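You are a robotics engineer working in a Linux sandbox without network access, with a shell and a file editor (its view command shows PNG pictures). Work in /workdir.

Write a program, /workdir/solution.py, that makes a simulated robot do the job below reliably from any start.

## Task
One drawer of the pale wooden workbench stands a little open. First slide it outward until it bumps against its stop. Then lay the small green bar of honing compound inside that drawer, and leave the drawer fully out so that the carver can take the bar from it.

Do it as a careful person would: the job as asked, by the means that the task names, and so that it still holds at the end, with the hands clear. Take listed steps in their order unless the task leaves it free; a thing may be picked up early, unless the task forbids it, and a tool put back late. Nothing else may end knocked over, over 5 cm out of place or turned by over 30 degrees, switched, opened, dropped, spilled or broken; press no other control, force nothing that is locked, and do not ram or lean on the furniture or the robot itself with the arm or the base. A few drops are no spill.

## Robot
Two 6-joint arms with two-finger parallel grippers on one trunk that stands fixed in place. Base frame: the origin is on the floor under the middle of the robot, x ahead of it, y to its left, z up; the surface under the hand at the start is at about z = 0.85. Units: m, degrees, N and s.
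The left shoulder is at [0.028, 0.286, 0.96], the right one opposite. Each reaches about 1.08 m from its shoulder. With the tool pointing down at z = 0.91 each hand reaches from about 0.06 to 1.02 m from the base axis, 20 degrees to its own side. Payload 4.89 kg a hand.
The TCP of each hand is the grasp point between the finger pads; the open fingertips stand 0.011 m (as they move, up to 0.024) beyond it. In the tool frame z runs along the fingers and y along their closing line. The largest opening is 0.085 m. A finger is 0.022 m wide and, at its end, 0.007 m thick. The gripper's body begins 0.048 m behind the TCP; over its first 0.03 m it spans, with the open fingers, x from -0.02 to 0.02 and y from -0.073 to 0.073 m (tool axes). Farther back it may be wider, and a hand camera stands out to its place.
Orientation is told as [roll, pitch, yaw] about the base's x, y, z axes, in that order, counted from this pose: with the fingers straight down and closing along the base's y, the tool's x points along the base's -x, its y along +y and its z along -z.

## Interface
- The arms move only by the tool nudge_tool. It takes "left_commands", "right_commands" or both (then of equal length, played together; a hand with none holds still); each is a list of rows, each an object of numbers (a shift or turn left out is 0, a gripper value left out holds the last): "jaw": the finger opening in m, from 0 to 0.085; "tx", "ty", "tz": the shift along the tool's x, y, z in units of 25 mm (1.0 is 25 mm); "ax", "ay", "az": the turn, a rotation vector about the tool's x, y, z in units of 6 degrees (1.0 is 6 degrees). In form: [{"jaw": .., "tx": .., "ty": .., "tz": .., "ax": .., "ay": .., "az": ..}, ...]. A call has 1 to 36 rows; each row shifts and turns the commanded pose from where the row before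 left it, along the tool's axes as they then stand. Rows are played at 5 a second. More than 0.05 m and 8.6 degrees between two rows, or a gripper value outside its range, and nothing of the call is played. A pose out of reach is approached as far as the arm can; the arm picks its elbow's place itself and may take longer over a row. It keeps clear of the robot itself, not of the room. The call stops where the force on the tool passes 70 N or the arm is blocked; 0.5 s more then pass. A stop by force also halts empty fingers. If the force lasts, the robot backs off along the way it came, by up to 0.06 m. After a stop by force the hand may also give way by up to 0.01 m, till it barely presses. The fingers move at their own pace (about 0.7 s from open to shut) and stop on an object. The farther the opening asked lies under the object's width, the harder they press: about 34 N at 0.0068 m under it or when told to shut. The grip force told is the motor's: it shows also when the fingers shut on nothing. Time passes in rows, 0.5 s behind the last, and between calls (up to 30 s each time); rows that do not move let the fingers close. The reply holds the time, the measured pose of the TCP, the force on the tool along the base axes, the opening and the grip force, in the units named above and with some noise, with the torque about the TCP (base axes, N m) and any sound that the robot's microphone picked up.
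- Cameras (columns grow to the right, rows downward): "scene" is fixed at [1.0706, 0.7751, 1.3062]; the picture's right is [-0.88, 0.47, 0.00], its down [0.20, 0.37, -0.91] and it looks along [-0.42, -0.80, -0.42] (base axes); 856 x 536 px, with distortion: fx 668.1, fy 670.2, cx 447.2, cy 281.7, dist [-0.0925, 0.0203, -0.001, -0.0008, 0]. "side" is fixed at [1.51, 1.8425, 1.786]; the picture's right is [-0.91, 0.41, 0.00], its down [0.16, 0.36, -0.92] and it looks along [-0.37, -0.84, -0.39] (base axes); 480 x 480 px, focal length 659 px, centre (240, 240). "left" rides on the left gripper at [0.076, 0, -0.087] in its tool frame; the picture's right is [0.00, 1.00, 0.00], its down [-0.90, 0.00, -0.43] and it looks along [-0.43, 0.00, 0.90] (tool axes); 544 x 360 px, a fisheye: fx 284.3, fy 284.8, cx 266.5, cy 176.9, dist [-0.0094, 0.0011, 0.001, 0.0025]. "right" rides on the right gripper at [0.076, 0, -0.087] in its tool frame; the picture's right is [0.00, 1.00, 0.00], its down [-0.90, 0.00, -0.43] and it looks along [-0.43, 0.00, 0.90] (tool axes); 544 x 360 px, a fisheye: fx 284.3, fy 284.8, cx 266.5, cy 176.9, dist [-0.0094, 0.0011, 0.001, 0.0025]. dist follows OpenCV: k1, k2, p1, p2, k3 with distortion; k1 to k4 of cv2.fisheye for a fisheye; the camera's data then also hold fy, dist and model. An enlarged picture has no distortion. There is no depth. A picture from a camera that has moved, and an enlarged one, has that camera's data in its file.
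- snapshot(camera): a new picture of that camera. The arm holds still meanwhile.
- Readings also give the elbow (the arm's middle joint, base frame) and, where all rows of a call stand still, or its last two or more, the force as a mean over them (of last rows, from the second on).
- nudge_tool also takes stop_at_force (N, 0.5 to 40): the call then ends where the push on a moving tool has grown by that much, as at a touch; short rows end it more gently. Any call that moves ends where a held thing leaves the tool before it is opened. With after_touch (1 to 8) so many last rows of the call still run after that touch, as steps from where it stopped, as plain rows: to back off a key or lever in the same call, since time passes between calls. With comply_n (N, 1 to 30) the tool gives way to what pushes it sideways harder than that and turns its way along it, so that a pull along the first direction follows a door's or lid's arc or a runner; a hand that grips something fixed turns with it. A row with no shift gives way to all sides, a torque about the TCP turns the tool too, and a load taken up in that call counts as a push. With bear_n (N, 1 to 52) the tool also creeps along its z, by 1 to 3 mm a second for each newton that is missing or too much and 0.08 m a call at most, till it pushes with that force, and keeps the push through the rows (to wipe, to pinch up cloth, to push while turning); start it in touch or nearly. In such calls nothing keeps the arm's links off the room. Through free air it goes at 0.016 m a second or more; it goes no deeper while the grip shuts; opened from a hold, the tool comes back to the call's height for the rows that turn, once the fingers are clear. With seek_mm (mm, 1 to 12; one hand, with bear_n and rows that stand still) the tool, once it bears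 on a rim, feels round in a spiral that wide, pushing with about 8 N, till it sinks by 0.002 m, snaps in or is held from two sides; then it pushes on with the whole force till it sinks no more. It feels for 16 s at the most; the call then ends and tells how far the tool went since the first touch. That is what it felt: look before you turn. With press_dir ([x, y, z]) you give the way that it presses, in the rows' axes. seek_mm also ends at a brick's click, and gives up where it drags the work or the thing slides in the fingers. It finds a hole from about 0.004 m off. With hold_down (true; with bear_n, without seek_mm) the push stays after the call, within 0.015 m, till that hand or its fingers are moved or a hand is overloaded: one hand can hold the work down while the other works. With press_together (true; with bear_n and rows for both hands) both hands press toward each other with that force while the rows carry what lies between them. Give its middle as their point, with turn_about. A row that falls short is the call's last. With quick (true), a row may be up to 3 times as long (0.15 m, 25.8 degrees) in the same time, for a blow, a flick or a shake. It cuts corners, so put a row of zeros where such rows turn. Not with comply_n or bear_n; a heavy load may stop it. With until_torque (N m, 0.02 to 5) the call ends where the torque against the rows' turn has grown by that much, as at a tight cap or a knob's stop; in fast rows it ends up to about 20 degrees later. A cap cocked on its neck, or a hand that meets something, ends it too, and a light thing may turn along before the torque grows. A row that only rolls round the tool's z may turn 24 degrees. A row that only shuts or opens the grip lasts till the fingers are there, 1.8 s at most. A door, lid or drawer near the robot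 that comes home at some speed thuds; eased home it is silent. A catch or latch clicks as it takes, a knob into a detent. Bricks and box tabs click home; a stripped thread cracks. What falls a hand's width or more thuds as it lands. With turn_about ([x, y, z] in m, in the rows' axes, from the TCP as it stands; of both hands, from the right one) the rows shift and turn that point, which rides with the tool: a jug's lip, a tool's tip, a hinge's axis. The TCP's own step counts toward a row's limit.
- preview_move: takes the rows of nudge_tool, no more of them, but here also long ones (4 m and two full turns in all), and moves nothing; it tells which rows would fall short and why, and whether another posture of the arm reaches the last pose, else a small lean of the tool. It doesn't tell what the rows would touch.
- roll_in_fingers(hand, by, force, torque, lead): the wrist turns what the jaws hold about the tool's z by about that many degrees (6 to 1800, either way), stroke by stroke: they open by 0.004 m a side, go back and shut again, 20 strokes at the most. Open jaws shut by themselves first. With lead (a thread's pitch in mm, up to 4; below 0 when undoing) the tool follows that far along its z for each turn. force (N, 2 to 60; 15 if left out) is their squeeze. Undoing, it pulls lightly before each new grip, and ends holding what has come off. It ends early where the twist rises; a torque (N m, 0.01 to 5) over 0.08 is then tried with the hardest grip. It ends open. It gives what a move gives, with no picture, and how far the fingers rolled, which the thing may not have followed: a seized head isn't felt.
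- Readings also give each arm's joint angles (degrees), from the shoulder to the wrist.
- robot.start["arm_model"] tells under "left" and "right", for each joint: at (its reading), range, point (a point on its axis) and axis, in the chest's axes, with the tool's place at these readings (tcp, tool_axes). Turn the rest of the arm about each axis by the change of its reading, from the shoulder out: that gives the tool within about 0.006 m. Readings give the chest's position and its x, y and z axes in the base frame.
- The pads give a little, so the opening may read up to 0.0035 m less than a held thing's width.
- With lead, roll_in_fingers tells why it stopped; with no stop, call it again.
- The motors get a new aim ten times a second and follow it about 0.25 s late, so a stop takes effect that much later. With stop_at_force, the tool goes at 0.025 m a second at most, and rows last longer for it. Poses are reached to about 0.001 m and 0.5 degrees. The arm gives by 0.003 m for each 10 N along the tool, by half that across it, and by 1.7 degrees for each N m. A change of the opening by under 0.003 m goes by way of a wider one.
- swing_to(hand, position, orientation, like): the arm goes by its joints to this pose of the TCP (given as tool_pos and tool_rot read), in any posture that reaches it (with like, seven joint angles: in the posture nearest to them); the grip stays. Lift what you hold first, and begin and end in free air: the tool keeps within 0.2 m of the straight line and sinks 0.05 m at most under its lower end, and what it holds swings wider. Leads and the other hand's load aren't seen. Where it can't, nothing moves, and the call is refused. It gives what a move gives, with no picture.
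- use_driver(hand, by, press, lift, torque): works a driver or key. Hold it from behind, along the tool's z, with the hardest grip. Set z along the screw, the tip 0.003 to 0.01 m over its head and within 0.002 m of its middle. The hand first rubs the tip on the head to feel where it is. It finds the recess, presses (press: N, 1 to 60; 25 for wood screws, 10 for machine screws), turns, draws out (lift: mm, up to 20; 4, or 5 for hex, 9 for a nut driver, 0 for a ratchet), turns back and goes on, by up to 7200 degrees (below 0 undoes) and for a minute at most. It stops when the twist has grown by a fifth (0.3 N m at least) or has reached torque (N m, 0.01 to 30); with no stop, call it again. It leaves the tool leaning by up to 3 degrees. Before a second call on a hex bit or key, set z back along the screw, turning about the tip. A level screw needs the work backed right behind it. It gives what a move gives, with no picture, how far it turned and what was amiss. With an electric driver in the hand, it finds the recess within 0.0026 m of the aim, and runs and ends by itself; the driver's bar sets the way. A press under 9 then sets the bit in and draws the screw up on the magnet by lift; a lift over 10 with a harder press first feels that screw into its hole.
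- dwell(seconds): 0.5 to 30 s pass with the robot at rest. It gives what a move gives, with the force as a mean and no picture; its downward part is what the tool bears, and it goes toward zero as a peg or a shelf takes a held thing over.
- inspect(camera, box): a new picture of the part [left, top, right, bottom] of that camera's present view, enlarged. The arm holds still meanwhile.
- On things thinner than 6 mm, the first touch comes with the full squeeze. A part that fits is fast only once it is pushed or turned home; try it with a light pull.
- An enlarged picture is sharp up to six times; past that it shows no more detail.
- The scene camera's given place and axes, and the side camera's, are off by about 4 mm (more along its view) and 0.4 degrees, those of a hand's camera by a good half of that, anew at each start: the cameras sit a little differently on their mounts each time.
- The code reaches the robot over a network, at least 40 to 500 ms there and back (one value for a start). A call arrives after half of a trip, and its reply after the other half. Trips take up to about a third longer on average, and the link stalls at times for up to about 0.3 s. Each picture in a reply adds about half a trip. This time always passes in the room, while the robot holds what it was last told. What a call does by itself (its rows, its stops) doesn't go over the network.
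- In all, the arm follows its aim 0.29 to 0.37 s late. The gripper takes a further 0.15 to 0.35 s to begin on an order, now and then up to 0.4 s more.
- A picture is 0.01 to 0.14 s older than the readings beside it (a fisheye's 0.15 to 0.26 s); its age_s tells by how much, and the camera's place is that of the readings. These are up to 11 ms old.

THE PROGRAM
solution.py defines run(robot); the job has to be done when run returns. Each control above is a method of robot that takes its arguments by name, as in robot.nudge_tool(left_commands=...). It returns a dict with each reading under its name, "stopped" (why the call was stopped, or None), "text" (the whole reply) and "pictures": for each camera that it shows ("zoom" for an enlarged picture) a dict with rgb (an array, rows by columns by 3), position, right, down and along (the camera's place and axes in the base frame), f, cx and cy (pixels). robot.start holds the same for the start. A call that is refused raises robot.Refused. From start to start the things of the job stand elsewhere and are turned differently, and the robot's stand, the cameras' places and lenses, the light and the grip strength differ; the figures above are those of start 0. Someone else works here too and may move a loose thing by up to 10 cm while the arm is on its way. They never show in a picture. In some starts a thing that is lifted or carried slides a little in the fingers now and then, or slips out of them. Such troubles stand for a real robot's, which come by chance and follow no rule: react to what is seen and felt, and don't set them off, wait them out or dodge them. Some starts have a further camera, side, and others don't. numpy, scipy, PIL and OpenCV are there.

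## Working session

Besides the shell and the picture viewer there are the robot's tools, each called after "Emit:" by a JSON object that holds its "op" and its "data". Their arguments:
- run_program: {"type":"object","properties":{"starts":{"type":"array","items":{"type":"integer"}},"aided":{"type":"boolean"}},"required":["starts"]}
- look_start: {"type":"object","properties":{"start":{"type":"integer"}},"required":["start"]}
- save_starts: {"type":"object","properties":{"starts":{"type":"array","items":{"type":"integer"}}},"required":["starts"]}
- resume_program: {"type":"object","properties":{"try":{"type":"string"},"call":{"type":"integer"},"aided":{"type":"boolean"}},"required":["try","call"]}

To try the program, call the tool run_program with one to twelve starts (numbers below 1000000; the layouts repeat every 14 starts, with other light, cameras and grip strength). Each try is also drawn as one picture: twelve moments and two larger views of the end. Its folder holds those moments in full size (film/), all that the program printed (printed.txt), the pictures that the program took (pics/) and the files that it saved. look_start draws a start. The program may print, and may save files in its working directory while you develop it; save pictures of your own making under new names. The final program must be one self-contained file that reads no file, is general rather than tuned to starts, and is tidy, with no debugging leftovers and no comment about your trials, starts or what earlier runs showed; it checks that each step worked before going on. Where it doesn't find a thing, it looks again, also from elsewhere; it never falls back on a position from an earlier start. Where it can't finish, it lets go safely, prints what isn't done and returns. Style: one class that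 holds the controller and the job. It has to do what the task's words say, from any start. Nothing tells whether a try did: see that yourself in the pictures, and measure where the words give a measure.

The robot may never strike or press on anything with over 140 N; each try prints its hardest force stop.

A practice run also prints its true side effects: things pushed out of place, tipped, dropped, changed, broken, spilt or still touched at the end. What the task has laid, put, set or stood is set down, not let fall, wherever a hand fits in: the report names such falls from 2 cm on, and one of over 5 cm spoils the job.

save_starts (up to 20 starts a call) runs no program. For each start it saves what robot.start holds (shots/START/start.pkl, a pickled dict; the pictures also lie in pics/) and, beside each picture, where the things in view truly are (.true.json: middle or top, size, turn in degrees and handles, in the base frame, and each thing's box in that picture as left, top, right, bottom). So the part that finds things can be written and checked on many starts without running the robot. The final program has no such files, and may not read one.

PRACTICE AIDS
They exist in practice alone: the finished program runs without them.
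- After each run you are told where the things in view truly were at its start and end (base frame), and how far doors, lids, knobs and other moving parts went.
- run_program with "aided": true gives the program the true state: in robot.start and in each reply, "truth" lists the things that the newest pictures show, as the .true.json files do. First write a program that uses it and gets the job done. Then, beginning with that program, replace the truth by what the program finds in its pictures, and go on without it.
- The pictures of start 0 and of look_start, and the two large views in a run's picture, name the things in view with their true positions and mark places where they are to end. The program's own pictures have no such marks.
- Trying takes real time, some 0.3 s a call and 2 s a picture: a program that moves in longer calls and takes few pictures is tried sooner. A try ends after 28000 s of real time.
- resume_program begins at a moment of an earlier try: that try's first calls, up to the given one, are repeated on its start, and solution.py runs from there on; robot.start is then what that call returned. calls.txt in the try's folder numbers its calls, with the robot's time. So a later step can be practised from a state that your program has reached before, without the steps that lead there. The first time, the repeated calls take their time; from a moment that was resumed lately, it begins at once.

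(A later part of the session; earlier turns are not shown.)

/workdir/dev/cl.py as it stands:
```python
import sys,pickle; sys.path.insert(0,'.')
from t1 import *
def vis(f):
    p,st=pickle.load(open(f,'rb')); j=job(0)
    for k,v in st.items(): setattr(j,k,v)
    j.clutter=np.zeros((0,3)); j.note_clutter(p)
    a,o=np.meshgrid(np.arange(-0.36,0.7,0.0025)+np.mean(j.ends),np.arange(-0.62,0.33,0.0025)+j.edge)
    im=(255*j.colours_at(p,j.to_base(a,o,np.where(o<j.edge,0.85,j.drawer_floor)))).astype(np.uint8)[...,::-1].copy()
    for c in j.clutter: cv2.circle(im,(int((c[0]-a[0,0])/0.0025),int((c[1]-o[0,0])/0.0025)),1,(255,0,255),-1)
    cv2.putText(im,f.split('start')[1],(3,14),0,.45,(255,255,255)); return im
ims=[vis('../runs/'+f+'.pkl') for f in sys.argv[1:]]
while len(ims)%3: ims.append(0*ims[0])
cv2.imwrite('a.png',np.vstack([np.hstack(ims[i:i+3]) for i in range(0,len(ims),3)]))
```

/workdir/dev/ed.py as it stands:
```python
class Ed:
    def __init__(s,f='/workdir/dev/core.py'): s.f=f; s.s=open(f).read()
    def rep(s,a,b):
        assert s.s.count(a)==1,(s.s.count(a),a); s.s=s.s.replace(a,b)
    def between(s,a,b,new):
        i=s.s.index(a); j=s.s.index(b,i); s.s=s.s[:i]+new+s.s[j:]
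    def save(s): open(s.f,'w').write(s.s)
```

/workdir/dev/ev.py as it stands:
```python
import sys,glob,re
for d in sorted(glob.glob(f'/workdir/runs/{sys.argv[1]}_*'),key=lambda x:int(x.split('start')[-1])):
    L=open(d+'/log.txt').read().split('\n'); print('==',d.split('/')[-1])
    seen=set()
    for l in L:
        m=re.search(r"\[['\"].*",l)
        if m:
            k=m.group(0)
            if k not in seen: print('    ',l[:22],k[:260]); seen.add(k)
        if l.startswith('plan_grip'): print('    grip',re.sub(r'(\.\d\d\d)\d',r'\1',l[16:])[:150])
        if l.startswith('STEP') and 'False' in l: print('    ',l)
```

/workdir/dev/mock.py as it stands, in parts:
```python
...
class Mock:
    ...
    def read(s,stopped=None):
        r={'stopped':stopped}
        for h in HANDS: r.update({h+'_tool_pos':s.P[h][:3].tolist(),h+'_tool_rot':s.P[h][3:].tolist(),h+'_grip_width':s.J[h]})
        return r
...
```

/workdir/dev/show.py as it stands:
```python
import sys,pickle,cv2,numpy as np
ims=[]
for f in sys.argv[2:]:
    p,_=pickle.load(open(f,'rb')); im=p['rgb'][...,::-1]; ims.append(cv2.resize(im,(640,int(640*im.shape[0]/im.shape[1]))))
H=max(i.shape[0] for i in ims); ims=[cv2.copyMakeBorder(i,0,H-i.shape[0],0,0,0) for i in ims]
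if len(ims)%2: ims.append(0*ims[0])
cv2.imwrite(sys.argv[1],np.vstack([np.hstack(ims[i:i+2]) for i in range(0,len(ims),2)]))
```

Emit:
{"op": "run_program", "data": {"starts": [42,43,44,46,47,48,49,50,51,52,53,54]}}

```text
start 42: the program ran to its end; ended at 135 s after 51 calls; force stops 0; side effects: none; picture: runs/015_start42/film.png
truly, at the start (base frame, m): right side bench drawer middle [0.727, -0.188, 0.711], slid to 0.12 (shut 0.0, open 0.385); honing compound bar middle [0.903, -0.231, 0.861], turned -173.0 degrees
truly, at the end (base frame, m): right side bench drawer middle [0.728, 0.077, 0.711], slid to 0.385 (shut 0.0, open 0.385); honing compound bar middle [0.522, 0.09, 0.702], turned 180.0 degrees; right side bench drawer inside top [0.728, 0.023, 0.691], turned 180.0 degrees
truly, parts that move: right side bench drawer slides from 0 (shut) to 385 (open) mm: 120 at the start, 120 to 385 on the way, 385 at the end
The drawer came up against its stop, 0.330 m out from the bench.
Done: the drawer is fully out and the bar lies in it.

start 43: the program ran to its end; ended at 144 s after 49 calls; force stops 0; side effects: none; picture: runs/015_start43/film.png
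truly, at the start (base frame, m): right side bench drawer middle [0.677, -0.238, 0.711], slid to 0.12 (shut 0.0, open 0.385); honing compound bar middle [0.962, -0.401, 0.861], turned 94.0 degrees; right side bench drawer inside top [0.677, -0.292, 0.691], turned 180.0 degrees; tape measure middle [0.677, -0.292, 0.724], turned 180.0 degrees; hand brush middle [0.8, -0.58, 0.889], turned -2.0 degrees
truly, at the end (base frame, m): right side bench drawer middle [0.678, 0.027, 0.711], slid to 0.385 (shut 0.0, open 0.385); honing compound bar middle [0.518, 0.035, 0.702], turned -180.0 degrees; right side bench drawer inside top [0.677, -0.027, 0.691], turned 180.0 degrees
truly, parts that move: right side bench drawer slides from 0 (shut) to 385 (open) mm: 120 at the start, 120 to 385 on the way, 385 at the end
The drawer came up against its stop, 0.330 m out from the bench.
Done: the drawer is fully out and the bar lies in it.

start 44: the program ran to its end; ended at 162 s after 55 calls; force stops 0; side effects: none; picture: runs/015_start44/film.png
truly, at the start (base frame, m): right side bench drawer middle [0.777, -0.188, 0.711], slid to 0.12 (shut 0.0, open 0.385); honing compound bar middle [1.019, -0.39, 0.861], turned -166.0 degrees
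truly, at the end (base frame, m): right side bench drawer middle [0.778, 0.077, 0.711], slid to 0.385 (shut 0.0, open 0.385); honing compound bar middle [0.614, 0.088, 0.702], turned 135.0 degrees; right side bench drawer inside top [0.778, 0.023, 0.691], turned 180.0 degrees
truly, parts that move: right side bench drawer slides from 0 (shut) to 385 (open) mm: 120 at the start, 120 to 385 on the way, 385 at the end
The drawer came up against its stop, 0.332 m out from the bench.
Trouble: the spot for the bar is no longer free.
Done: the drawer is fully out and the bar lies in it.

start 46: the program ran to its end; ended at 130 s after 51 calls; force stops 0; side effects: none; picture: runs/015_start46/film.png
truly, at the start (base frame, m): right side bench drawer middle [0.777, -0.188, 0.711], slid to 0.12 (shut 0.0, open 0.385); honing compound bar middle [0.921, -0.173, 0.861], turned 20.0 degrees; right side bench drawer inside top [0.777, -0.242, 0.691], turned 180.0 degrees; tape measure middle [0.777, -0.242, 0.724], turned 180.0 degrees
truly, at the end (base frame, m): right side bench drawer middle [0.778, 0.077, 0.711], slid to 0.385 (shut 0.0, open 0.385); honing compound bar middle [0.597, 0.087, 0.702], turned 0.0 degrees; right side bench drawer inside top [0.778, 0.023, 0.691], turned 180.0 degrees
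truly, parts that move: right side bench drawer slides from 0 (shut) to 385 (open) mm: 120 at the start, 120 to 385 on the way, 385 at the end
The drawer came up against its stop, 0.334 m out from the bench.
Done: the drawer is fully out and the bar lies in it.

start 47: the program ran to its end; ended at 130 s after 47 calls; force stops 0; side effects: none; picture: runs/015_start47/film.png
truly, at the start (base frame, m): right side bench drawer middle [0.677, -0.188, 0.711], slid to 0.12 (shut 0.0, open 0.385); honing compound bar middle [0.911, -0.343, 0.861], turned 109.0 degrees; right side bench drawer inside top [0.677, -0.242, 0.691], turned 180.0 degrees; hand brush middle [0.8, -0.53, 0.889], turned -2.0 degrees; tape measure middle [0.677, -0.242, 0.724], turned 180.0 degrees
truly, at the end (base frame, m): right side bench drawer middle [0.678, 0.077, 0.711], slid to 0.385 (shut 0.0, open 0.385); honing compound bar middle [0.516, 0.087, 0.702], turned 180.0 degrees; right side bench drawer inside top [0.678, 0.023, 0.691], turned 180.0 degrees
truly, parts that move: right side bench drawer slides from 0 (shut) to 385 (open) mm: 120 at the start, 120 to 385 on the way, 385 at the end
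The drawer came up against its stop, 0.331 m out from the bench.
Done: the drawer is fully out and the bar lies in it.

start 48: the program ran to its end; ended at 128 s after 53 calls; force stops 0; side effects: none; picture: runs/015_start48/film.png
truly, at the start (base frame, m): right side bench drawer middle [0.777, -0.188, 0.711], slid to 0.12 (shut 0.0, open 0.385); honing compound bar middle [0.957, -0.269, 0.861], turned -49.0 degrees; right side bench drawer inside top [0.777, -0.242, 0.691], turned 180.0 degrees; tape measure middle [0.777, -0.242, 0.724], turned 180.0 degrees
truly, at the end (base frame, m): right side bench drawer middle [0.778, 0.077, 0.711], slid to 0.385 (shut 0.0, open 0.385); honing compound bar middle [0.626, 0.091, 0.702], turned 0.0 degrees; right side bench drawer inside top [0.778, 0.023, 0.691], turned 180.0 degrees
truly, parts that move: right side bench drawer slides from 0 (shut) to 385 (open) mm: 120 at the start, 120 to 385 on the way, 385 at the end
The drawer came up against its stop, 0.325 m out from the bench.
Done: the drawer is fully out and the bar lies in it.

start 49: the program ran to its end; ended at 176 s after 72 calls; force stops 0; side effects: none; picture: runs/015_start49/film.png
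truly, at the start (base frame, m): right side bench drawer middle [0.727, -0.138, 0.711], slid to 0.12 (shut 0.0, open 0.385); honing compound bar middle [1.032, -0.167, 0.861], turned -13.0 degrees; right side bench drawer inside top [0.727, -0.192, 0.691], turned 180.0 degrees; tape measure middle [0.727, -0.192, 0.724], turned 180.0 degrees
truly, at the end (base frame, m): right side bench drawer middle [0.728, 0.127, 0.711], slid to 0.385 (shut 0.0, open 0.385); honing compound bar middle [0.565, 0.149, 0.702], turned 0.0 degrees; right side bench drawer inside top [0.728, 0.073, 0.691], turned 180.0 degrees
truly, parts that move: right side bench drawer slides from 0 (shut) to 385 (open) mm: 120 at the start, 120 to 385 on the way, 385 at the end
The drawer came up against its stop, 0.320 m out from the bench.
Done: the drawer is fully out and the bar lies in it.

start 50: the program ran to its end; ended at 142 s after 50 calls; force stops 0; side effects: none; picture: runs/015_start50/film.png
truly, at the start (base frame, m): right side bench drawer middle [0.677, -0.188, 0.711], slid to 0.12 (shut 0.0, open 0.385); honing compound bar middle [0.839, -0.383, 0.861], turned -55.0 degrees; right side bench drawer inside top [0.677, -0.242, 0.691], turned 180.0 degrees; tape measure middle [0.677, -0.242, 0.724], turned 180.0 degrees
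truly, at the end (base frame, m): right side bench drawer middle [0.678, 0.077, 0.711], slid to 0.385 (shut 0.0, open 0.385); honing compound bar middle [0.524, 0.088, 0.702], turned 0.0 degrees; right side bench drawer inside top [0.678, 0.023, 0.691], turned 180.0 degrees
truly, parts that move: right side bench drawer slides from 0 (shut) to 385 (open) mm: 120 at the start, 120 to 385 on the way, 385 at the end
The drawer came up against its stop, 0.326 m out from the bench.
Done: the drawer is fully out and the bar lies in it.

start 51: the program ran to its end; ended at 134 s after 51 calls; force stops 0; side effects: none; picture: runs/015_start51/film.png
truly, at the start (base frame, m): right side bench drawer middle [0.678, -0.187, 0.711], slid to 0.12 (shut 0.0, open 0.385); honing compound bar middle [0.931, -0.172, 0.861], turned 155.0 degrees
truly, at the end (base frame, m): right side bench drawer middle [0.678, 0.078, 0.711], slid to 0.385 (shut 0.0, open 0.385); honing compound bar middle [0.508, 0.09, 0.702], turned 180.0 degrees; right side bench drawer inside top [0.678, 0.023, 0.691], turned -180.0 degrees
truly, parts that move: right side bench drawer slides from 0 (shut) to 385 (open) mm: 120 at the start, 120 to 385 on the way, 385 at the end
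The drawer came up against its stop, 0.326 m out from the bench.
Done: the drawer is fully out and the bar lies in it.

start 52: the program ran to its end; ended at 125 s after 50 calls; force stops 0; side effects: none; picture: runs/015_start52/film.png
truly, at the start (base frame, m): right side bench drawer middle [0.678, -0.237, 0.711], slid to 0.12 (shut 0.0, open 0.385); honing compound bar middle [0.937, -0.328, 0.861], turned -96.0 degrees; right side bench drawer inside top [0.678, -0.292, 0.691], turned -180.0 degrees; tape measure middle [0.678, -0.292, 0.724], turned -180.0 degrees
truly, at the end (base frame, m): right side bench drawer middle [0.678, 0.028, 0.711], slid to 0.385 (shut 0.0, open 0.385); honing compound bar middle [0.497, 0.039, 0.702], turned 180.0 degrees; right side bench drawer inside top [0.678, -0.027, 0.691], turned -180.0 degrees
truly, parts that move: right side bench drawer slides from 0 (shut) to 385 (open) mm: 120 at the start, 120 to 385 on the way, 385 at the end
The drawer came up against its stop, 0.330 m out from the bench.
Done: the drawer is fully out and the bar lies in it.

start 53: the program ran to its end; ended at 129 s after 54 calls; force stops 0; side effects: none; picture: runs/015_start53/film.png
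truly, at the start (base frame, m): right side bench drawer middle [0.727, -0.188, 0.711], slid to 0.12 (shut 0.0, open 0.385); honing compound bar middle [1.032, -0.387, 0.861], turned -38.0 degrees
truly, at the end (base frame, m): right side bench drawer middle [0.728, 0.077, 0.711], slid to 0.385 (shut 0.0, open 0.385); honing compound bar middle [0.552, 0.066, 0.702], turned -45.0 degrees; right side bench drawer inside top [0.728, 0.023, 0.691], turned 180.0 degrees
truly, parts that move: right side bench drawer slides from 0 (shut) to 385 (open) mm: 120 at the start, 120 to 385 on the way, 385 at the end
The drawer came up against its stop, 0.327 m out from the bench.
Done: the drawer is fully out and the bar lies in it.

start 54: the program ran to its end; ended at 135 s after 52 calls; force stops 0; side effects: none; picture: runs/015_start54/film.png
truly, at the start (base frame, m): right side bench drawer middle [0.727, -0.238, 0.711], slid to 0.12 (shut 0.0, open 0.385); honing compound bar middle [0.966, -0.374, 0.861], turned -70.0 degrees; right side bench drawer inside top [0.727, -0.292, 0.691], turned 180.0 degrees; tape measure middle [0.727, -0.292, 0.724], turned 180.0 degrees
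truly, at the end (base frame, m): right side bench drawer middle [0.728, 0.027, 0.711], slid to 0.385 (shut 0.0, open 0.385); honing compound bar middle [0.575, 0.037, 0.702], turned 1.0 degrees; right side bench drawer inside top [0.727, -0.027, 0.691], turned 180.0 degrees
truly, parts that move: right side bench drawer slides from 0 (shut) to 385 (open) mm: 120 at the start, 120 to 385 on the way, 385 at the end
The drawer came up against its stop, 0.334 m out from the bench.
Done: the drawer is fully out and the bar lies in it.
```

```bash
cd /workdir/dev; python ev.py 015; grep -n -E "plan_carry|clutter|STEP|snap" ../runs/015_start44/log.txt | cut -c1-330; ls ../runs/015_start44
```

```text
== 015_start42
    grip :[0.910, -0.231, 0.85], heading:11.662, misfit:0.002}) -> (right, [0.910, -0.231, 0.867, 0.0, 0.0, 11.662], 0.064) cpu 0.2
    grip :[0.901, -0.231, 0.85], heading:187.620, misfit:0.001}) -> (right, [0.901, -0.231, 0.867, 0.0, 0.0, 7.620], 0.064) cpu 0.1
== 015_start43
    grip :[0.962, -0.403, 0.85], heading:93.915, misfit:0.003}) -> (right, [0.962, -0.403, 0.870, 5.0, 0.0, -86.084], 0.064) cpu 0.2
    grip :[0.960, -0.403, 0.85], heading:93.465, misfit:0.001}) -> (right, [0.959, -0.403, 0.870, 5.0, 0.0, -86.534], 0.064) cpu 0.2
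== 015_start44
    grip :[1.058, -0.404, 0.85], heading:108.142, misfit:0.010}) -> (right, [1.054, -0.399, 0.871, 5.0, -40.0, -56.857], 0.071) cpu 0.2
    grip :[1.020, -0.394, 0.85], heading:13.685, misfit:0.001}) -> (right, [1.017, -0.394, 0.869, 0.0, -15.0, 13.685], 0.064) cpu 0.2
    grip :[1.024, -0.391, 0.85], heading:13.504, misfit:0.001}) -> (right, [1.021, -0.392, 0.869, 0.0, -15.0, 13.504], 0.064) cpu 0.2
     STEP attempt False
== 015_start46
    grip :[0.932, -0.164, 0.85], heading:24.183, misfit:0.002}) -> (right, [0.931, -0.164, 0.868, 0.0, -5.0, 24.183], 0.064) cpu 0.2
    grip :[0.922, -0.174, 0.85], heading:20.501, misfit:0.001}) -> (right, [0.922, -0.174, 0.867, 0.0, 0.0, 20.501], 0.064) cpu 0.1
== 015_start47
    grip :[0.909, -0.352, 0.85], heading:-70.845, misfit:0.005}) -> (right, [0.909, -0.352, 0.867, 0.0, 0.0, -70.845], 0.064) cpu 0.2
    grip :[0.907, -0.345, 0.85], heading:109.272, misfit:0.000}) -> (right, [0.907, -0.345, 0.867, 0.0, 0.0, -70.727], 0.064) cpu 0.1
== 015_start48
    grip :[0.960, -0.258, 0.85], heading:104.226, misfit:0.003}) -> (right, [0.959, -0.259, 0.870, 5.0, 0.0, -75.773], 0.064) cpu 0.2
    grip :[0.959, -0.266, 0.85], heading:-49.524, misfit:0.001}) -> (right, [0.958, -0.265, 0.869, 0.0, -10.0, -49.524], 0.064) cpu 0.2
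    grip :[0.958, -0.266, 0.85], heading:-49.582, misfit:0.001}) -> (right, [0.956, -0.264, 0.869, 0.0, -10.0, -49.582], 0.064) cpu 0.2
== 015_start49
    grip :[1.019, -0.179, 0.85], heading:-8.829, misfit:0.001}) -> (right, [1.015, -0.179, 0.870, 0.0, -25.0, -8.829], 0.064) cpu 0.1
    grip :[1.033, -0.169, 0.85], heading:167.552, misfit:0.002}) -> (right, [1.028, -0.168, 0.870, 0.0, -30.0, -12.447], 0.064) cpu 0.1
    grip :[1.033, -0.170, 0.85], heading:-13.196, misfit:0.001}) -> (right, [1.028, -0.169, 0.870, 0.0, -30.0, -13.196], 0.064) cpu 0.1
    grip :[0.819, -0.216, 0.85], heading:172.584, misfit:0.001}) -> (right, [0.819, -0.216, 0.867, 0.0, 0.0, -7.415], 0.064) cpu 0.1
    grip :[0.837, -0.203, 0.85], heading:-13.431, misfit:0.001}) -> (right, [0.837, -0.203, 0.867, 0.0, 0.0, -13.431], 0.064) cpu 0.2
== 015_start50
    grip :[0.84, -0.391, 0.85], heading:-68.158, misfit:0.002}) -> (right, [0.839, -0.390, 0.868, 0.0, -5.0, -68.158], 0.064) cpu 0.2
    grip :[0.838, -0.382, 0.85], heading:124.863, misfit:0.000}) -> (right, [0.838, -0.382, 0.867, 0.0, 0.0, -55.136], 0.064) cpu 0.2
== 015_start51
    grip :[0.934, -0.215, 0.85], heading:-33.620, misfit:0.005}) -> (right, [0.933, -0.215, 0.868, 0.0, -5.0, -33.620], 0.064) cpu 0.2
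    grip :[0.931, -0.170, 0.85], heading:154.280, misfit:0.001}) -> (right, [0.930, -0.169, 0.868, 0.0, -5.0, -25.719], 0.064) cpu 0.2
    grip :[0.931, -0.169, 0.85], heading:-25.636, misfit:0.001}) -> (right, [0.930, -0.169, 0.868, 0.0, -5.0, -25.636], 0.064) cpu 0.2
== 015_start52
    grip :[0.936, -0.317, 0.85], heading:77.830, misfit:0.002}) -> (right, [0.936, -0.317, 0.867, 0.0, 0.0, 77.83], 0.064) cpu 0.2
    grip :[0.938, -0.329, 0.85], heading:83.920, misfit:0.001}) -> (right, [0.938, -0.329, 0.867, 0.0, 0.0, 83.920], 0.064) cpu 0.2
== 015_start53
    grip :[1.038, -0.374, 0.85], heading:133.166, misfit:0.004}) -> (right, [1.035, -0.370, 0.870, 0.0, -30.0, -46.833], 0.064) cpu 0.2
    grip :[1.032, -0.384, 0.85], heading:-38.210, misfit:0.002}) -> (right, [1.028, -0.382, 0.870, 0.0, -25.0, -38.210], 0.064) cpu 0.2
    grip :[1.032, -0.385, 0.85], heading:142.047, misfit:0.002}) -> (right, [1.028, -0.382, 0.870, 0.0, -25.0, -37.953], 0.064) cpu 0.1
== 015_start54
    grip :[0.962, -0.375, 0.85], heading:98.329, misfit:0.002}) -> (right, [0.962, -0.375, 0.870, 5.0, 0.0, -81.670], 0.064) cpu 0.2
    grip :[0.965, -0.373, 0.85], heading:109.439, misfit:0.001}) -> (right, [0.964, -0.372, 0.869, 0.0, -10.0, -70.560], 0.064) cpu 0.2
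1:snap 1 left
2:snap 2 right
7:snap 3 right
10:snap 4 right
30:snap 5 left
32:clutter 18 [-0.0307, 0.1, 0.691] [0.0393, 0.12, 0.691]
33:snap 6 scene
38:snap 7 right
39:clutter 171 [-0.0533, -0.5485, 0.85] [0.5467, -0.1685, 0.85]
40:clutter 18 [-0.0307, 0.1, 0.691] [0.0393, 0.12, 0.691]
44:snap 8 right
45:clutter 195 [-0.0533, -0.5485, 0.85] [0.5467, -0.1685, 0.85]
46:clutter 18 [-0.0307, 0.1, 0.691] [0.0393, 0.12, 0.691]
51:snap 9 right
57:plan_carry (True) -> ([1.0149, -0.3949, 0.9137, -0.2, -14.7, 13.8], [0.6129, -0.1512, 0.9137, 0.0, -14.7, -0.0968], [0.6131, 0.0038, 0.9137, 0.0, -14.7, -0.0968], [0.6133, 0.0838, 0.7547, 0.0, -14.7, -0.0968], [0.6133, 0.0838, 0.7197, 0.0, -14.7, -0.0968]) cpu 0.1
60:snap 10 right
61:clutter 199 [-0.2038, -0.5485, 0.85] [0.5467, -0.0717, 0.85]
62:clutter 50 [-0.0307, 0.1, 0.691] [0.0762, 0.1583, 0.691]
63:STEP attempt False
64:STEP recover True
65:plan_carry (True) -> ([0.6139, -0.1513, 0.9937, 0.1, -14.6, 0.0], [0.6131, -0.1474, 0.9937, 0.0, -14.6, -45.0968], [0.6133, 0.0076, 0.9937, 0.0, -14.6, -45.0968], [0.6135, 0.0876, 0.7547, 0.0, -14.6, -45.0968], [0.6135, 0.0876, 0.7197, 0.0, -14.6, -45.0968]) cpu 3.2
68:snap 11 right
69:clutter 195 [-0.0533, -0.5485, 0.85] [0.5467, -0.1685, 0.85]
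70:clutter 55 [-0.0255, 0.0791, 0.691] [0.0745, 0.1391, 0.691]
79:snap 12 left
81:clutter 195 [-0.0533, -0.5485, 0.85] [0.5467, -0.1685, 0.85]
82:clutter 34 [-0.0306, 0.0791, 0.691] [0.0545, 0.1219, 0.691]
84:STEP attempt True
85:STEP unload True
87:STEP withdraw True
calls.txt
film
film.png
log.txt
pics
printed.txt
s01_left.pkl
s02_right.pkl
s03_right.pkl
s04_right.pkl
s05_left.pkl
s06_scene.pkl
s07_right.pkl
s08_right.pkl
s09_right.pkl
s10_right.pkl
s11_right.pkl
s12_left.pkl
solution.py
```

```bash
cd /workdir/dev; python cl.py 015_start44/s07_right 015_start44/s10_right 015_start44/s11_right; python show.py b.png ../runs/015_start44/s10_right.pkl ../runs/015_start44/s11_right.pkl; python cl4.py 015_start44/s10_right; sed -n 52,78p ../runs/015_start44/log.txt | cut -c1-220
```

```text
015_start44/s10_right 0.85 false 4 g [-1.11 -0.99 -0.86] b-r [-0.17 -0.13 -0.1 ] ol [0.13 0.15 0.16] g-r [-0.06 -0.05 -0.04]
015_start44/s10_right 0.69 true 42 g [-1.8  -1.13 -0.43] b-r [-0.18  0.2   0.67] ol [0.17 0.3  0.41] g-r [-0.06  0.05  0.22]
bar_in (pic) -> {foot:[1.0244, -0.3907, 0.85], heading:193.5360, misfit:0.0008} cpu 0.0
  t 99.2 right 17 {'stop_at_force': 3.0} [1.0219, -0.3929, 0.8701, 0.2, -15.1, 13.3] w 0.0641 F [-0.5, -0.2, 0.1] TOUCH 
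  t 101.3 right 3  [1.0199, -0.394, 0.8784, -0.2, -14.7, 13.8] w 0.0641 F [0.4, 0.6, -0.3]  
  t 103.8 right 3  [1.0199, -0.3941, 0.8788, -0.2, -14.7, 13.8] w 0.0302 F [0.4, 0.2, 0.1]  
  t 105.8 right 5  [1.0149, -0.3949, 0.9022, -0.2, -14.7, 13.8] w 0.0302 F [0.3, -0.4, -1.1]  
plan_carry (True) -> ([1.0149, -0.3949, 0.9137, -0.2, -14.7, 13.8], [0.6129, -0.1512, 0.9137, 0.0, -14.7, -0.0968], [0.6131, 0.0038, 0.9137, 0.0, -14.7, -0.0968], [0.6133, 0.0838, 0.7547, 0.0, -14.7, -0.0968], [0.6133, 0
  t 107.2 right 2  [1.0142, -0.3951, 0.9141, -0.2, -14.7, 13.8] w 0.0302 F [0.4, 0.4, -0.8]  
  t 113.2 right 25  [0.6137, -0.1513, 0.9132, 0.1, -14.6, 0.0] w 0.0302 F [0.5, 0.1, -0.7]  
snap 10 right
clutter 199 [-0.2038, -0.5485, 0.85] [0.5467, -0.0717, 0.85]
clutter 50 [-0.0307, 0.1, 0.691] [0.0762, 0.1583, 0.691]
STEP attempt False
STEP recover True
plan_carry (True) -> ([0.6139, -0.1513, 0.9937, 0.1, -14.6, 0.0], [0.6131, -0.1474, 0.9937, 0.0, -14.6, -45.0968], [0.6133, 0.0076, 0.9937, 0.0, -14.6, -45.0968], [0.6135, 0.0876, 0.7547, 0.0, -14.6, -45.0968], [0.6135, 
  t 121.6 right 7  [0.6122, -0.1504, 0.9955, 0.1, -14.6, 0.0] w 0.0302 F [0.5, -0.4, -1.1]  
  t 124.7 right 10  [0.6148, -0.1481, 0.9926, 0.2, -14.8, -45.2] w 0.0302 F [0.0, -0.2, -1.1]  
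snap 11 right
clutter 195 [-0.0533, -0.5485, 0.85] [0.5467, -0.1685, 0.85]
clutter 55 [-0.0255, 0.0791, 0.691] [0.0745, 0.1391, 0.691]
  t 130.8 right 22  [0.6128, 0.0876, 0.7548, 0.1, -14.5, -45.3] w 0.0302 F [0.2, 0.7, -1.6]  
  t 134.6 right 19 {'stop_at_force': 4.0} [0.6134, 0.088, 0.72, 0.0, -14.7, -45.3] w 0.0302 F [-0.2, 0.9, 0.4] TOUCH 
  t 136.9 right 3  [0.6134, 0.088, 0.7199, -0.1, -14.8, -45.2] w 0.0601 F [-0.7, -0.7, 0.2]  
  t 138.8 right 4  [0.6146, 0.0881, 0.7504, 0.0, -14.7, -45.2] w 0.0601 F [0.0, 0.1, 0.3]  
  t 141.2 right 7  [0.6139, 0.0881, 0.8992, 0.0, -14.7, -45.2] w 0.0601 F [0.0, 1.6, 0.2]  
  t 143.2 right 5  [0.6135, 0.0889, 1.0006, 0.0, -14.7, -45.2] w 0.0601 F [0.7, -0.1, -0.8]  
  t 147.9 right 18  [0.3996, -0.2858, 0.9997, 0.1, 0.1, -0.3] w 0.0601 F [-0.3, 0.2, 0.4]  
  t 154.3 left 27  [0.7736, 0.0956, 1.0292, -0.1, 11.8, -90.1] w 0.0002 F [-0.6, -0.2, -0.4]  
```

View /workdir/dev/a.png

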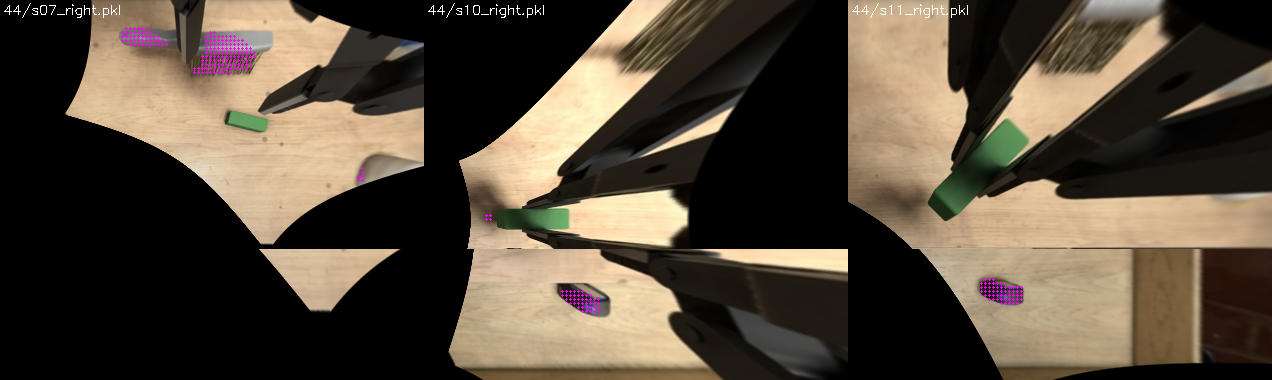

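View /workdir/dev/b.png

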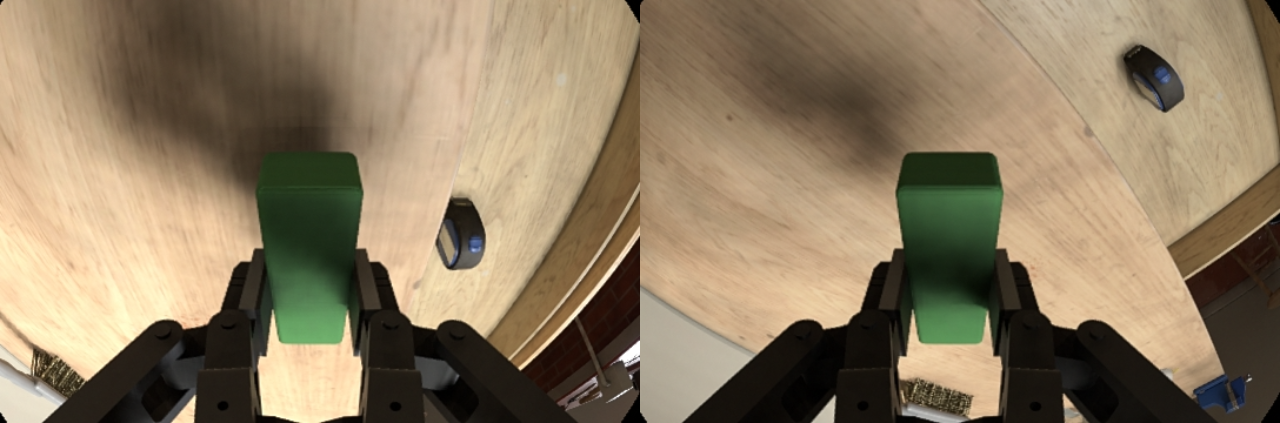

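```bash
cd /workdir/dev; cat > e7.py <<'EOF'
from ed import Ed
e=Ed()
e.rep('''        """Update the spots on the bench and in the drawer that other things take up."""
''','''        """Update the spots on the bench and in the drawer that other things take up.

        Ground close under the hand is left out: the hand's shadow would pass for a thing.
        """
''')
e.rep('''            if seen.sum() < 200:
                continue
''','''            if seen.sum() < 200 or picture["pose"][2] < level + 0.08:
                continue
''')
e.save()
EOF
python e7.py; ls -d ../runs/*_start3 ../runs/*_start17 ../runs/*_start101 ../shots/3 ../shots/17 ../shots/45; cat ../runs/012_start17/printed.txt; grep -n -E "stop_at_force': 16" ../runs/012_start17/log.txt | cut -c1-260
```

```text
../runs/006_start3
../runs/007_start17
../runs/008_start17
../runs/009_start101
../runs/012_start17
../runs/013_start3
../shots/17
../shots/3
../shots/45
The drawer came up against the robot's trunk, 0.216 m out from the bench.
TEST slip at [  0.661   0.569   0.992   0.      0.3   -89.9  ]
Trouble: the held thing left the tool.
TEST slip at [  0.606   0.623   0.792  -0.1     0.6   -90.   ]
Trouble: the held thing left the tool.
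Not done: the robot's trunk keeps the drawer from its stop.
22:  t 41.2 left 34 {'stop_at_force': 16.0} [0.436, 0.5928, 0.8034, -0.2, -10.0, -44.8] w 0.0 F [1.0, -0.3, -0.3] TOUCH 
23:  t 42.7 left 34 {'stop_at_force': 16.0} [0.4362, 0.5929, 0.8029, 0.1, -10.3, -45.0] w 0.0 F [1.6, -1.3, -0.1] TOUCH 
```

View /workdir/runs/012_start17/film.png

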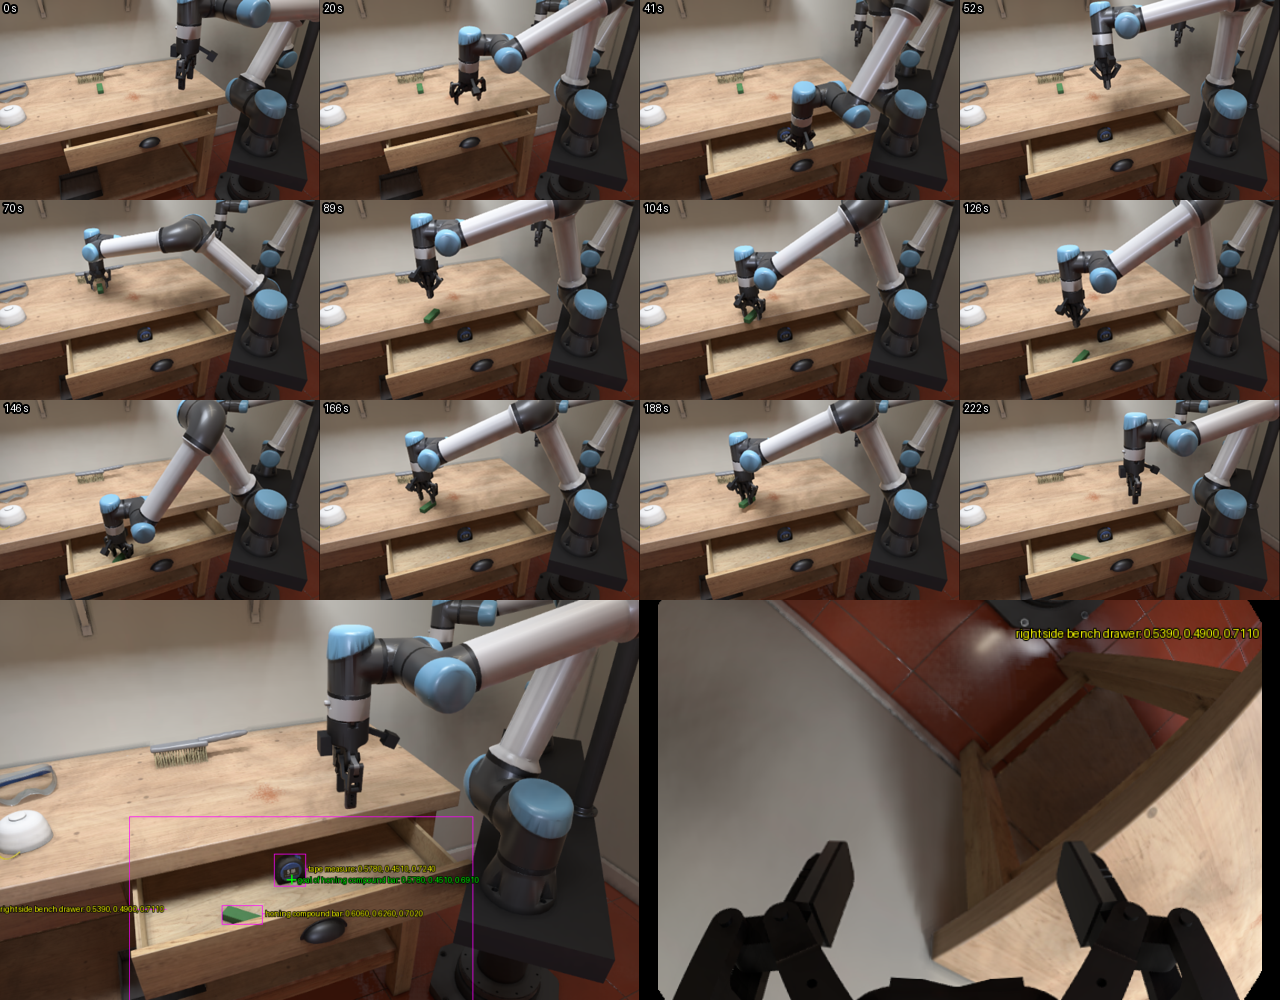

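```bash
cd /workdir; ls runs/009_start101/film runs/008_start17 runs/008_start17/pics runs/007_start17/pics; cat runs/008_start17/printed.txt; cat runs/007_start17/printed.txt
```

```text
runs/007_start17/pics:
000_left.json
000_left.png
000_right.json
000_right.png
000_scene.json
000_scene.png
000_side.json
000_side.png
001_left.json
001_left.png
002_right.json
002_right.png
009_left.json
009_left.png
011_left.json
011_left.png
030_left.json
030_left.png
031_scene.json
031_scene.png
035_left.json
035_left.png
038_left.json
038_left.png
059_left.json
059_left.png

runs/008_start17:
calls.txt
corner.png
film
film.png
pics
printed.txt
solution.py

runs/008_start17/pics:
066_zoom.json
066_zoom.png

runs/009_start101/film:
00_0s.png
01_16s.png
02_23s.png
03_34s.png
04_49s.png
05_53s.png
06_65s.png
07_71s.png
08_85s.png
09_99s.png
10_104s.png
11_110s.png
move left [0.4  0.36 1.  ] -> [0.4004, 0.3595, 0.9994] [-0.1, 24.9, -0.2] F [-0.1, -1.0, 0.0] w 0.06 None t 106.3
move left [0.3  0.36 0.93] -> [0.3001, 0.3609, 0.9302] [0.0, 34.9, 0.0] F [-0.3, 0.1, 0.1] w 0.06 None t 108.2
The drawer is at its stop, 0.216 m out from the bench's edge.
Done: the drawer is fully out and the bar lies in it.
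```

View /workdir/runs/008_start17/corner.png

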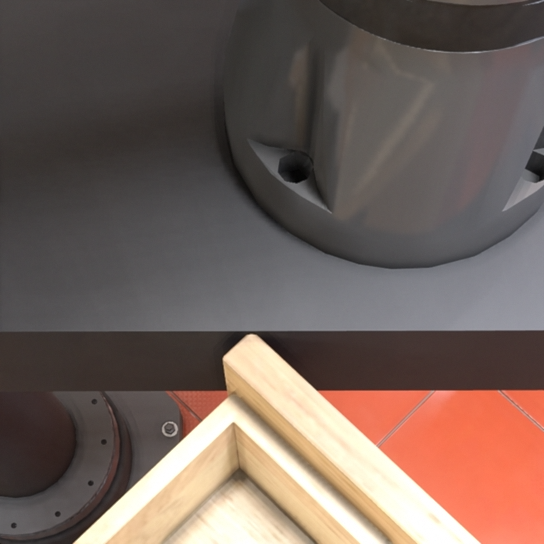

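View /workdir/runs/009_start101/film/11_110s.png

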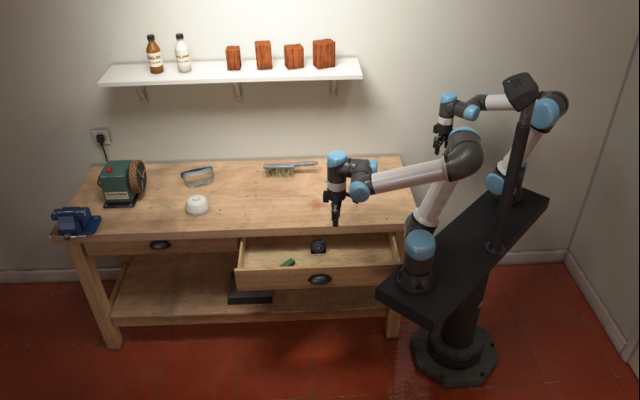

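```bash
cd /workdir/dev; cat core.py dbg.py fault3.py > ../solution.py; python -c "import ast;ast.parse(open('../solution.py').read())"; echo ok
```

```text
ok
```

Emit:
{"op": "run_program", "data": {"starts": [1,2,8,11,12,15,16,22,25,26,30,39]}}

```text
start 1: the program ran to its end; ended at 168 s after 69 calls; force stops 0; side effects: none; picture: runs/016_start1/film.png
truly, at the start (base frame, m): right side bench drawer middle [0.677, -0.238, 0.711], slid to 0.12 (shut 0.0, open 0.385); honing compound bar middle [0.962, -0.401, 0.861], turned 94.0 degrees; right side bench drawer inside top [0.677, -0.292, 0.691], turned 180.0 degrees; tape measure middle [0.677, -0.292, 0.724], turned 180.0 degrees
truly, at the end (base frame, m): right side bench drawer middle [0.678, 0.027, 0.711], slid to 0.385 (shut 0.0, open 0.385); honing compound bar middle [0.52, 0.038, 0.702], turned 180.0 degrees; right side bench drawer inside top [0.677, -0.027, 0.691], turned 180.0 degrees
truly, parts that move: right side bench drawer slides from 0 (shut) to 385 (open) mm: 120 at the start, 120 to 385 on the way, 385 at the end
The drawer came up against its stop, 0.326 m out from the bench.
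TEST moved bar from [ 0.955 -0.401] to [ 0.926 -0.496] turned -56
Done: the drawer is fully out and the bar lies in it.

start 2: the program ran to its end; ended at 210 s after 92 calls; force stops 0; side effects: none; picture: runs/016_start2/film.png
truly, at the start (base frame, m): right side bench drawer middle [0.777, -0.188, 0.711], slid to 0.12 (shut 0.0, open 0.385); honing compound bar middle [1.019, -0.39, 0.861], turned -166.0 degrees; right side bench drawer inside top [0.777, -0.242, 0.691], turned 180.0 degrees
truly, at the end (base frame, m): right side bench drawer middle [0.778, 0.077, 0.711], slid to 0.385 (shut 0.0, open 0.385); honing compound bar middle [0.599, 0.085, 0.702], turned 180.0 degrees; right side bench drawer inside top [0.778, 0.023, 0.691], turned 180.0 degrees
truly, parts that move: right side bench drawer slides from 0 (shut) to 385 (open) mm: 120 at the start, 120 to 385 on the way, 385 at the end
The drawer came up against its stop, 0.330 m out from the bench.
TEST moved bar from [ 1.016 -0.394] to [ 0.962 -0.461] turned -49
Done: the drawer is fully out and the bar lies in it.

start 8: the program ran to its end; ended at 173 s after 70 calls; force stops 0; side effects: none; picture: runs/016_start8/film.png
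truly, at the start (base frame, m): right side bench drawer middle [0.677, -0.188, 0.711], slid to 0.12 (shut 0.0, open 0.385); honing compound bar middle [0.839, -0.383, 0.861], turned -55.0 degrees; tape measure middle [0.677, -0.242, 0.724], turned 180.0 degrees; hand brush middle [0.8, -0.53, 0.889], turned -2.0 degrees
truly, at the end (base frame, m): right side bench drawer middle [0.678, 0.077, 0.711], slid to 0.385 (shut 0.0, open 0.385); honing compound bar middle [0.525, 0.086, 0.702], turned 0.0 degrees; right side bench drawer inside top [0.678, 0.023, 0.691], turned 180.0 degrees
truly, parts that move: right side bench drawer slides from 0 (shut) to 385 (open) mm: 120 at the start, 120 to 385 on the way, 385 at the end
The drawer came up against its stop, 0.330 m out from the bench.
TEST moved bar from [ 0.841 -0.384] to [ 0.783 -0.461] turned 22
Done: the drawer is fully out and the bar lies in it.

start 11: the program ran to its end; ended at 224 s after 88 calls; force stops 0; side effects: none; picture: runs/016_start11/film.png
truly, at the start (base frame, m): right side bench drawer middle [0.727, -0.188, 0.711], slid to 0.12 (shut 0.0, open 0.385); honing compound bar middle [1.032, -0.387, 0.861], turned -38.0 degrees; right side bench drawer inside top [0.727, -0.242, 0.691], turned 180.0 degrees; hand brush middle [0.85, -0.53, 0.889], turned -2.0 degrees; tape measure middle [0.727, -0.242, 0.724], turned 180.0 degrees
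truly, at the end (base frame, m): right side bench drawer middle [0.728, 0.077, 0.711], slid to 0.385 (shut 0.0, open 0.385); honing compound bar middle [0.57, 0.087, 0.702], turned 0.0 degrees; right side bench drawer inside top [0.728, 0.023, 0.691], turned 180.0 degrees
truly, parts that move: right side bench drawer slides from 0 (shut) to 385 (open) mm: 120 at the start, 120 to 385 on the way, 385 at the end
The drawer came up against its stop, 0.328 m out from the bench.
TEST moved bar from [ 1.023 -0.385] to [ 1.004 -0.482] turned -4
Done: the drawer is fully out and the bar lies in it.

start 12: the program ran to its end; ended at 169 s after 70 calls; force stops 0; side effects: none; picture: runs/016_start12/film.png
truly, at the start (base frame, m): right side bench drawer middle [0.728, -0.237, 0.711], slid to 0.12 (shut 0.0, open 0.385); honing compound bar middle [0.966, -0.374, 0.861], turned -70.0 degrees
truly, at the end (base frame, m): right side bench drawer middle [0.728, 0.028, 0.711], slid to 0.385 (shut 0.0, open 0.385); honing compound bar middle [0.574, 0.039, 0.702], turned 0.0 degrees; right side bench drawer inside top [0.728, -0.027, 0.691], turned -180.0 degrees
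truly, parts that move: right side bench drawer slides from 0 (shut) to 385 (open) mm: 120 at the start, 120 to 385 on the way, 385 at the end
The drawer came up against its stop, 0.330 m out from the bench.
TEST moved bar from [ 0.966 -0.37 ] to [ 0.988 -0.425] turned 33
Done: the drawer is fully out and the bar lies in it.

start 15: the program ran to its end; ended at 165 s after 65 calls; force stops 0; side effects: none; picture: runs/016_start15/film.png
truly, at the start (base frame, m): right side bench drawer middle [0.677, -0.238, 0.711], slid to 0.12 (shut 0.0, open 0.385); honing compound bar middle [0.962, -0.401, 0.861], turned 94.0 degrees; right side bench drawer inside top [0.677, -0.292, 0.691], turned 180.0 degrees; hand brush middle [0.8, -0.58, 0.889], turned -2.0 degrees; tape measure middle [0.677, -0.292, 0.724], turned 180.0 degrees
truly, at the end (base frame, m): right side bench drawer middle [0.678, 0.027, 0.711], slid to 0.385 (shut 0.0, open 0.385); honing compound bar middle [0.524, 0.038, 0.702], turned 180.0 degrees; right side bench drawer inside top [0.677, -0.027, 0.691], turned 180.0 degrees
truly, parts that move: right side bench drawer slides from 0 (shut) to 385 (open) mm: 120 at the start, 120 to 385 on the way, 385 at the end
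The drawer came up against its stop, 0.329 m out from the bench.
TEST moved bar from [ 0.961 -0.401] to [ 0.92  -0.492] turned -32
Done: the drawer is fully out and the bar lies in it.

start 16: the program ran to its end; ended at 172 s after 71 calls; force stops 0; side effects: hand brush tipped; hand brush was pushed out of place; picture: runs/016_start16/film.png
truly, at the start (base frame, m): right side bench drawer middle [0.777, -0.188, 0.711], slid to 0.12 (shut 0.0, open 0.385); honing compound bar middle [1.019, -0.39, 0.861], turned -166.0 degrees; right side bench drawer inside top [0.777, -0.242, 0.691], turned 180.0 degrees
truly, at the end (base frame, m): right side bench drawer middle [0.778, 0.077, 0.711], slid to 0.385 (shut 0.0, open 0.385); honing compound bar middle [0.597, 0.065, 0.702], turned 135.0 degrees; right side bench drawer inside top [0.778, 0.023, 0.691], turned 180.0 degrees
truly, parts that move: right side bench drawer slides from 0 (shut) to 385 (open) mm: 120 at the start, 120 to 385 on the way, 385 at the end
The drawer came up against its stop, 0.327 m out from the bench.
TEST moved bar from [ 1.011 -0.393] to [ 0.979 -0.488] turned -40
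Done: the drawer is fully out and the bar lies in it.

start 22: the program ran to its end; ended at 169 s after 67 calls; force stops 0; side effects: none; picture: runs/016_start22/film.png
truly, at the start (base frame, m): right side bench drawer middle [0.678, -0.187, 0.711], slid to 0.12 (shut 0.0, open 0.385); honing compound bar middle [0.839, -0.383, 0.861], turned -55.0 degrees; right side bench drawer inside top [0.678, -0.242, 0.691], turned -180.0 degrees
truly, at the end (base frame, m): right side bench drawer middle [0.678, 0.078, 0.711], slid to 0.385 (shut 0.0, open 0.385); honing compound bar middle [0.511, 0.087, 0.702], turned 0.0 degrees; right side bench drawer inside top [0.678, 0.023, 0.691], turned -180.0 degrees
truly, parts that move: right side bench drawer slides from 0 (shut) to 385 (open) mm: 120 at the start, 120 to 385 on the way, 385 at the end
The drawer came up against its stop, 0.331 m out from the bench.
TEST moved bar from [ 0.835 -0.386] to [ 0.773 -0.46 ] turned -47
Done: the drawer is fully out and the bar lies in it.

start 25: the program ran to its end; ended at 225 s after 91 calls; force stops 0; side effects: none; picture: runs/016_start25/film.png
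truly, at the start (base frame, m): right side bench drawer middle [0.727, -0.188, 0.711], slid to 0.12 (shut 0.0, open 0.385); honing compound bar middle [1.032, -0.387, 0.861], turned -38.0 degrees; right side bench drawer inside top [0.727, -0.242, 0.691], turned 180.0 degrees
truly, at the end (base frame, m): right side bench drawer middle [0.728, 0.077, 0.711], slid to 0.385 (shut 0.0, open 0.385); honing compound bar middle [0.549, 0.091, 0.702], turned 0.0 degrees; right side bench drawer inside top [0.728, 0.023, 0.691], turned 180.0 degrees
truly, parts that move: right side bench drawer slides from 0 (shut) to 385 (open) mm: 120 at the start, 120 to 385 on the way, 385 at the end
The drawer came up against its stop, 0.323 m out from the bench.
TEST moved bar from [ 1.024 -0.379] to [ 1.03  -0.479] turned 40
Done: the drawer is fully out and the bar lies in it.

start 26: the program ran to its end; ended at 179 s after 67 calls; force stops 0; side effects: none; picture: runs/016_start26/film.png
truly, at the start (base frame, m): right side bench drawer middle [0.727, -0.238, 0.711], slid to 0.12 (shut 0.0, open 0.385); honing compound bar middle [0.966, -0.374, 0.861], turned -70.0 degrees; right side bench drawer inside top [0.727, -0.292, 0.691], turned 180.0 degrees; tape measure middle [0.727, -0.292, 0.724], turned 180.0 degrees
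truly, at the end (base frame, m): right side bench drawer middle [0.728, 0.027, 0.711], slid to 0.385 (shut 0.0, open 0.385); honing compound bar middle [0.57, 0.035, 0.702], turned -1.0 degrees; right side bench drawer inside top [0.727, -0.027, 0.691], turned 180.0 degrees
truly, parts that move: right side bench drawer slides from 0 (shut) to 385 (open) mm: 120 at the start, 120 to 385 on the way, 385 at the end
The drawer came up against its stop, 0.329 m out from the bench.
TEST moved bar from [ 0.964 -0.373] to [ 0.971 -0.324] turned 45
Done: the drawer is fully out and the bar lies in it.

start 30: the program ran to its end; ended at 202 s after 76 calls; force stops 0; side effects: none; picture: runs/016_start30/film.png
truly, at the start (base frame, m): right side bench drawer middle [0.777, -0.188, 0.711], slid to 0.12 (shut 0.0, open 0.385); honing compound bar middle [1.019, -0.39, 0.861], turned -166.0 degrees; right side bench drawer inside top [0.777, -0.242, 0.691], turned 180.0 degrees
truly, at the end (base frame, m): right side bench drawer middle [0.778, 0.077, 0.711], slid to 0.385 (shut 0.0, open 0.385); honing compound bar middle [0.594, 0.084, 0.702], turned -180.0 degrees; right side bench drawer inside top [0.778, 0.023, 0.691], turned 180.0 degrees
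truly, parts that move: right side bench drawer slides from 0 (shut) to 385 (open) mm: 120 at the start, 120 to 385 on the way, 385 at the end
The drawer came up against its stop, 0.331 m out from the bench.
TEST moved bar from [ 1.016 -0.393] to [ 0.947 -0.456] turned 21
Done: the drawer is fully out and the bar lies in it.

start 39: the program ran to its end; ended at 243 s after 93 calls; force stops 0; side effects: none; picture: runs/016_start39/film.png
truly, at the start (base frame, m): right side bench drawer middle [0.727, -0.188, 0.711], slid to 0.12 (shut 0.0, open 0.385); honing compound bar middle [1.032, -0.387, 0.861], turned -38.0 degrees; right side bench drawer inside top [0.727, -0.242, 0.691], turned 180.0 degrees
truly, at the end (base frame, m): right side bench drawer middle [0.728, 0.077, 0.711], slid to 0.385 (shut 0.0, open 0.385); honing compound bar middle [0.546, 0.088, 0.702], turned 0.0 degrees; right side bench drawer inside top [0.728, 0.023, 0.691], turned 180.0 degrees
truly, parts that move: right side bench drawer slides from 0 (shut) to 385 (open) mm: 120 at the start, 120 to 385 on the way, 385 at the end
The drawer came up against its stop, 0.334 m out from the bench.
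TEST moved bar from [ 1.025 -0.383] to [ 1.    -0.479] turned 4
Done: the drawer is fully out and the bar lies in it.
```

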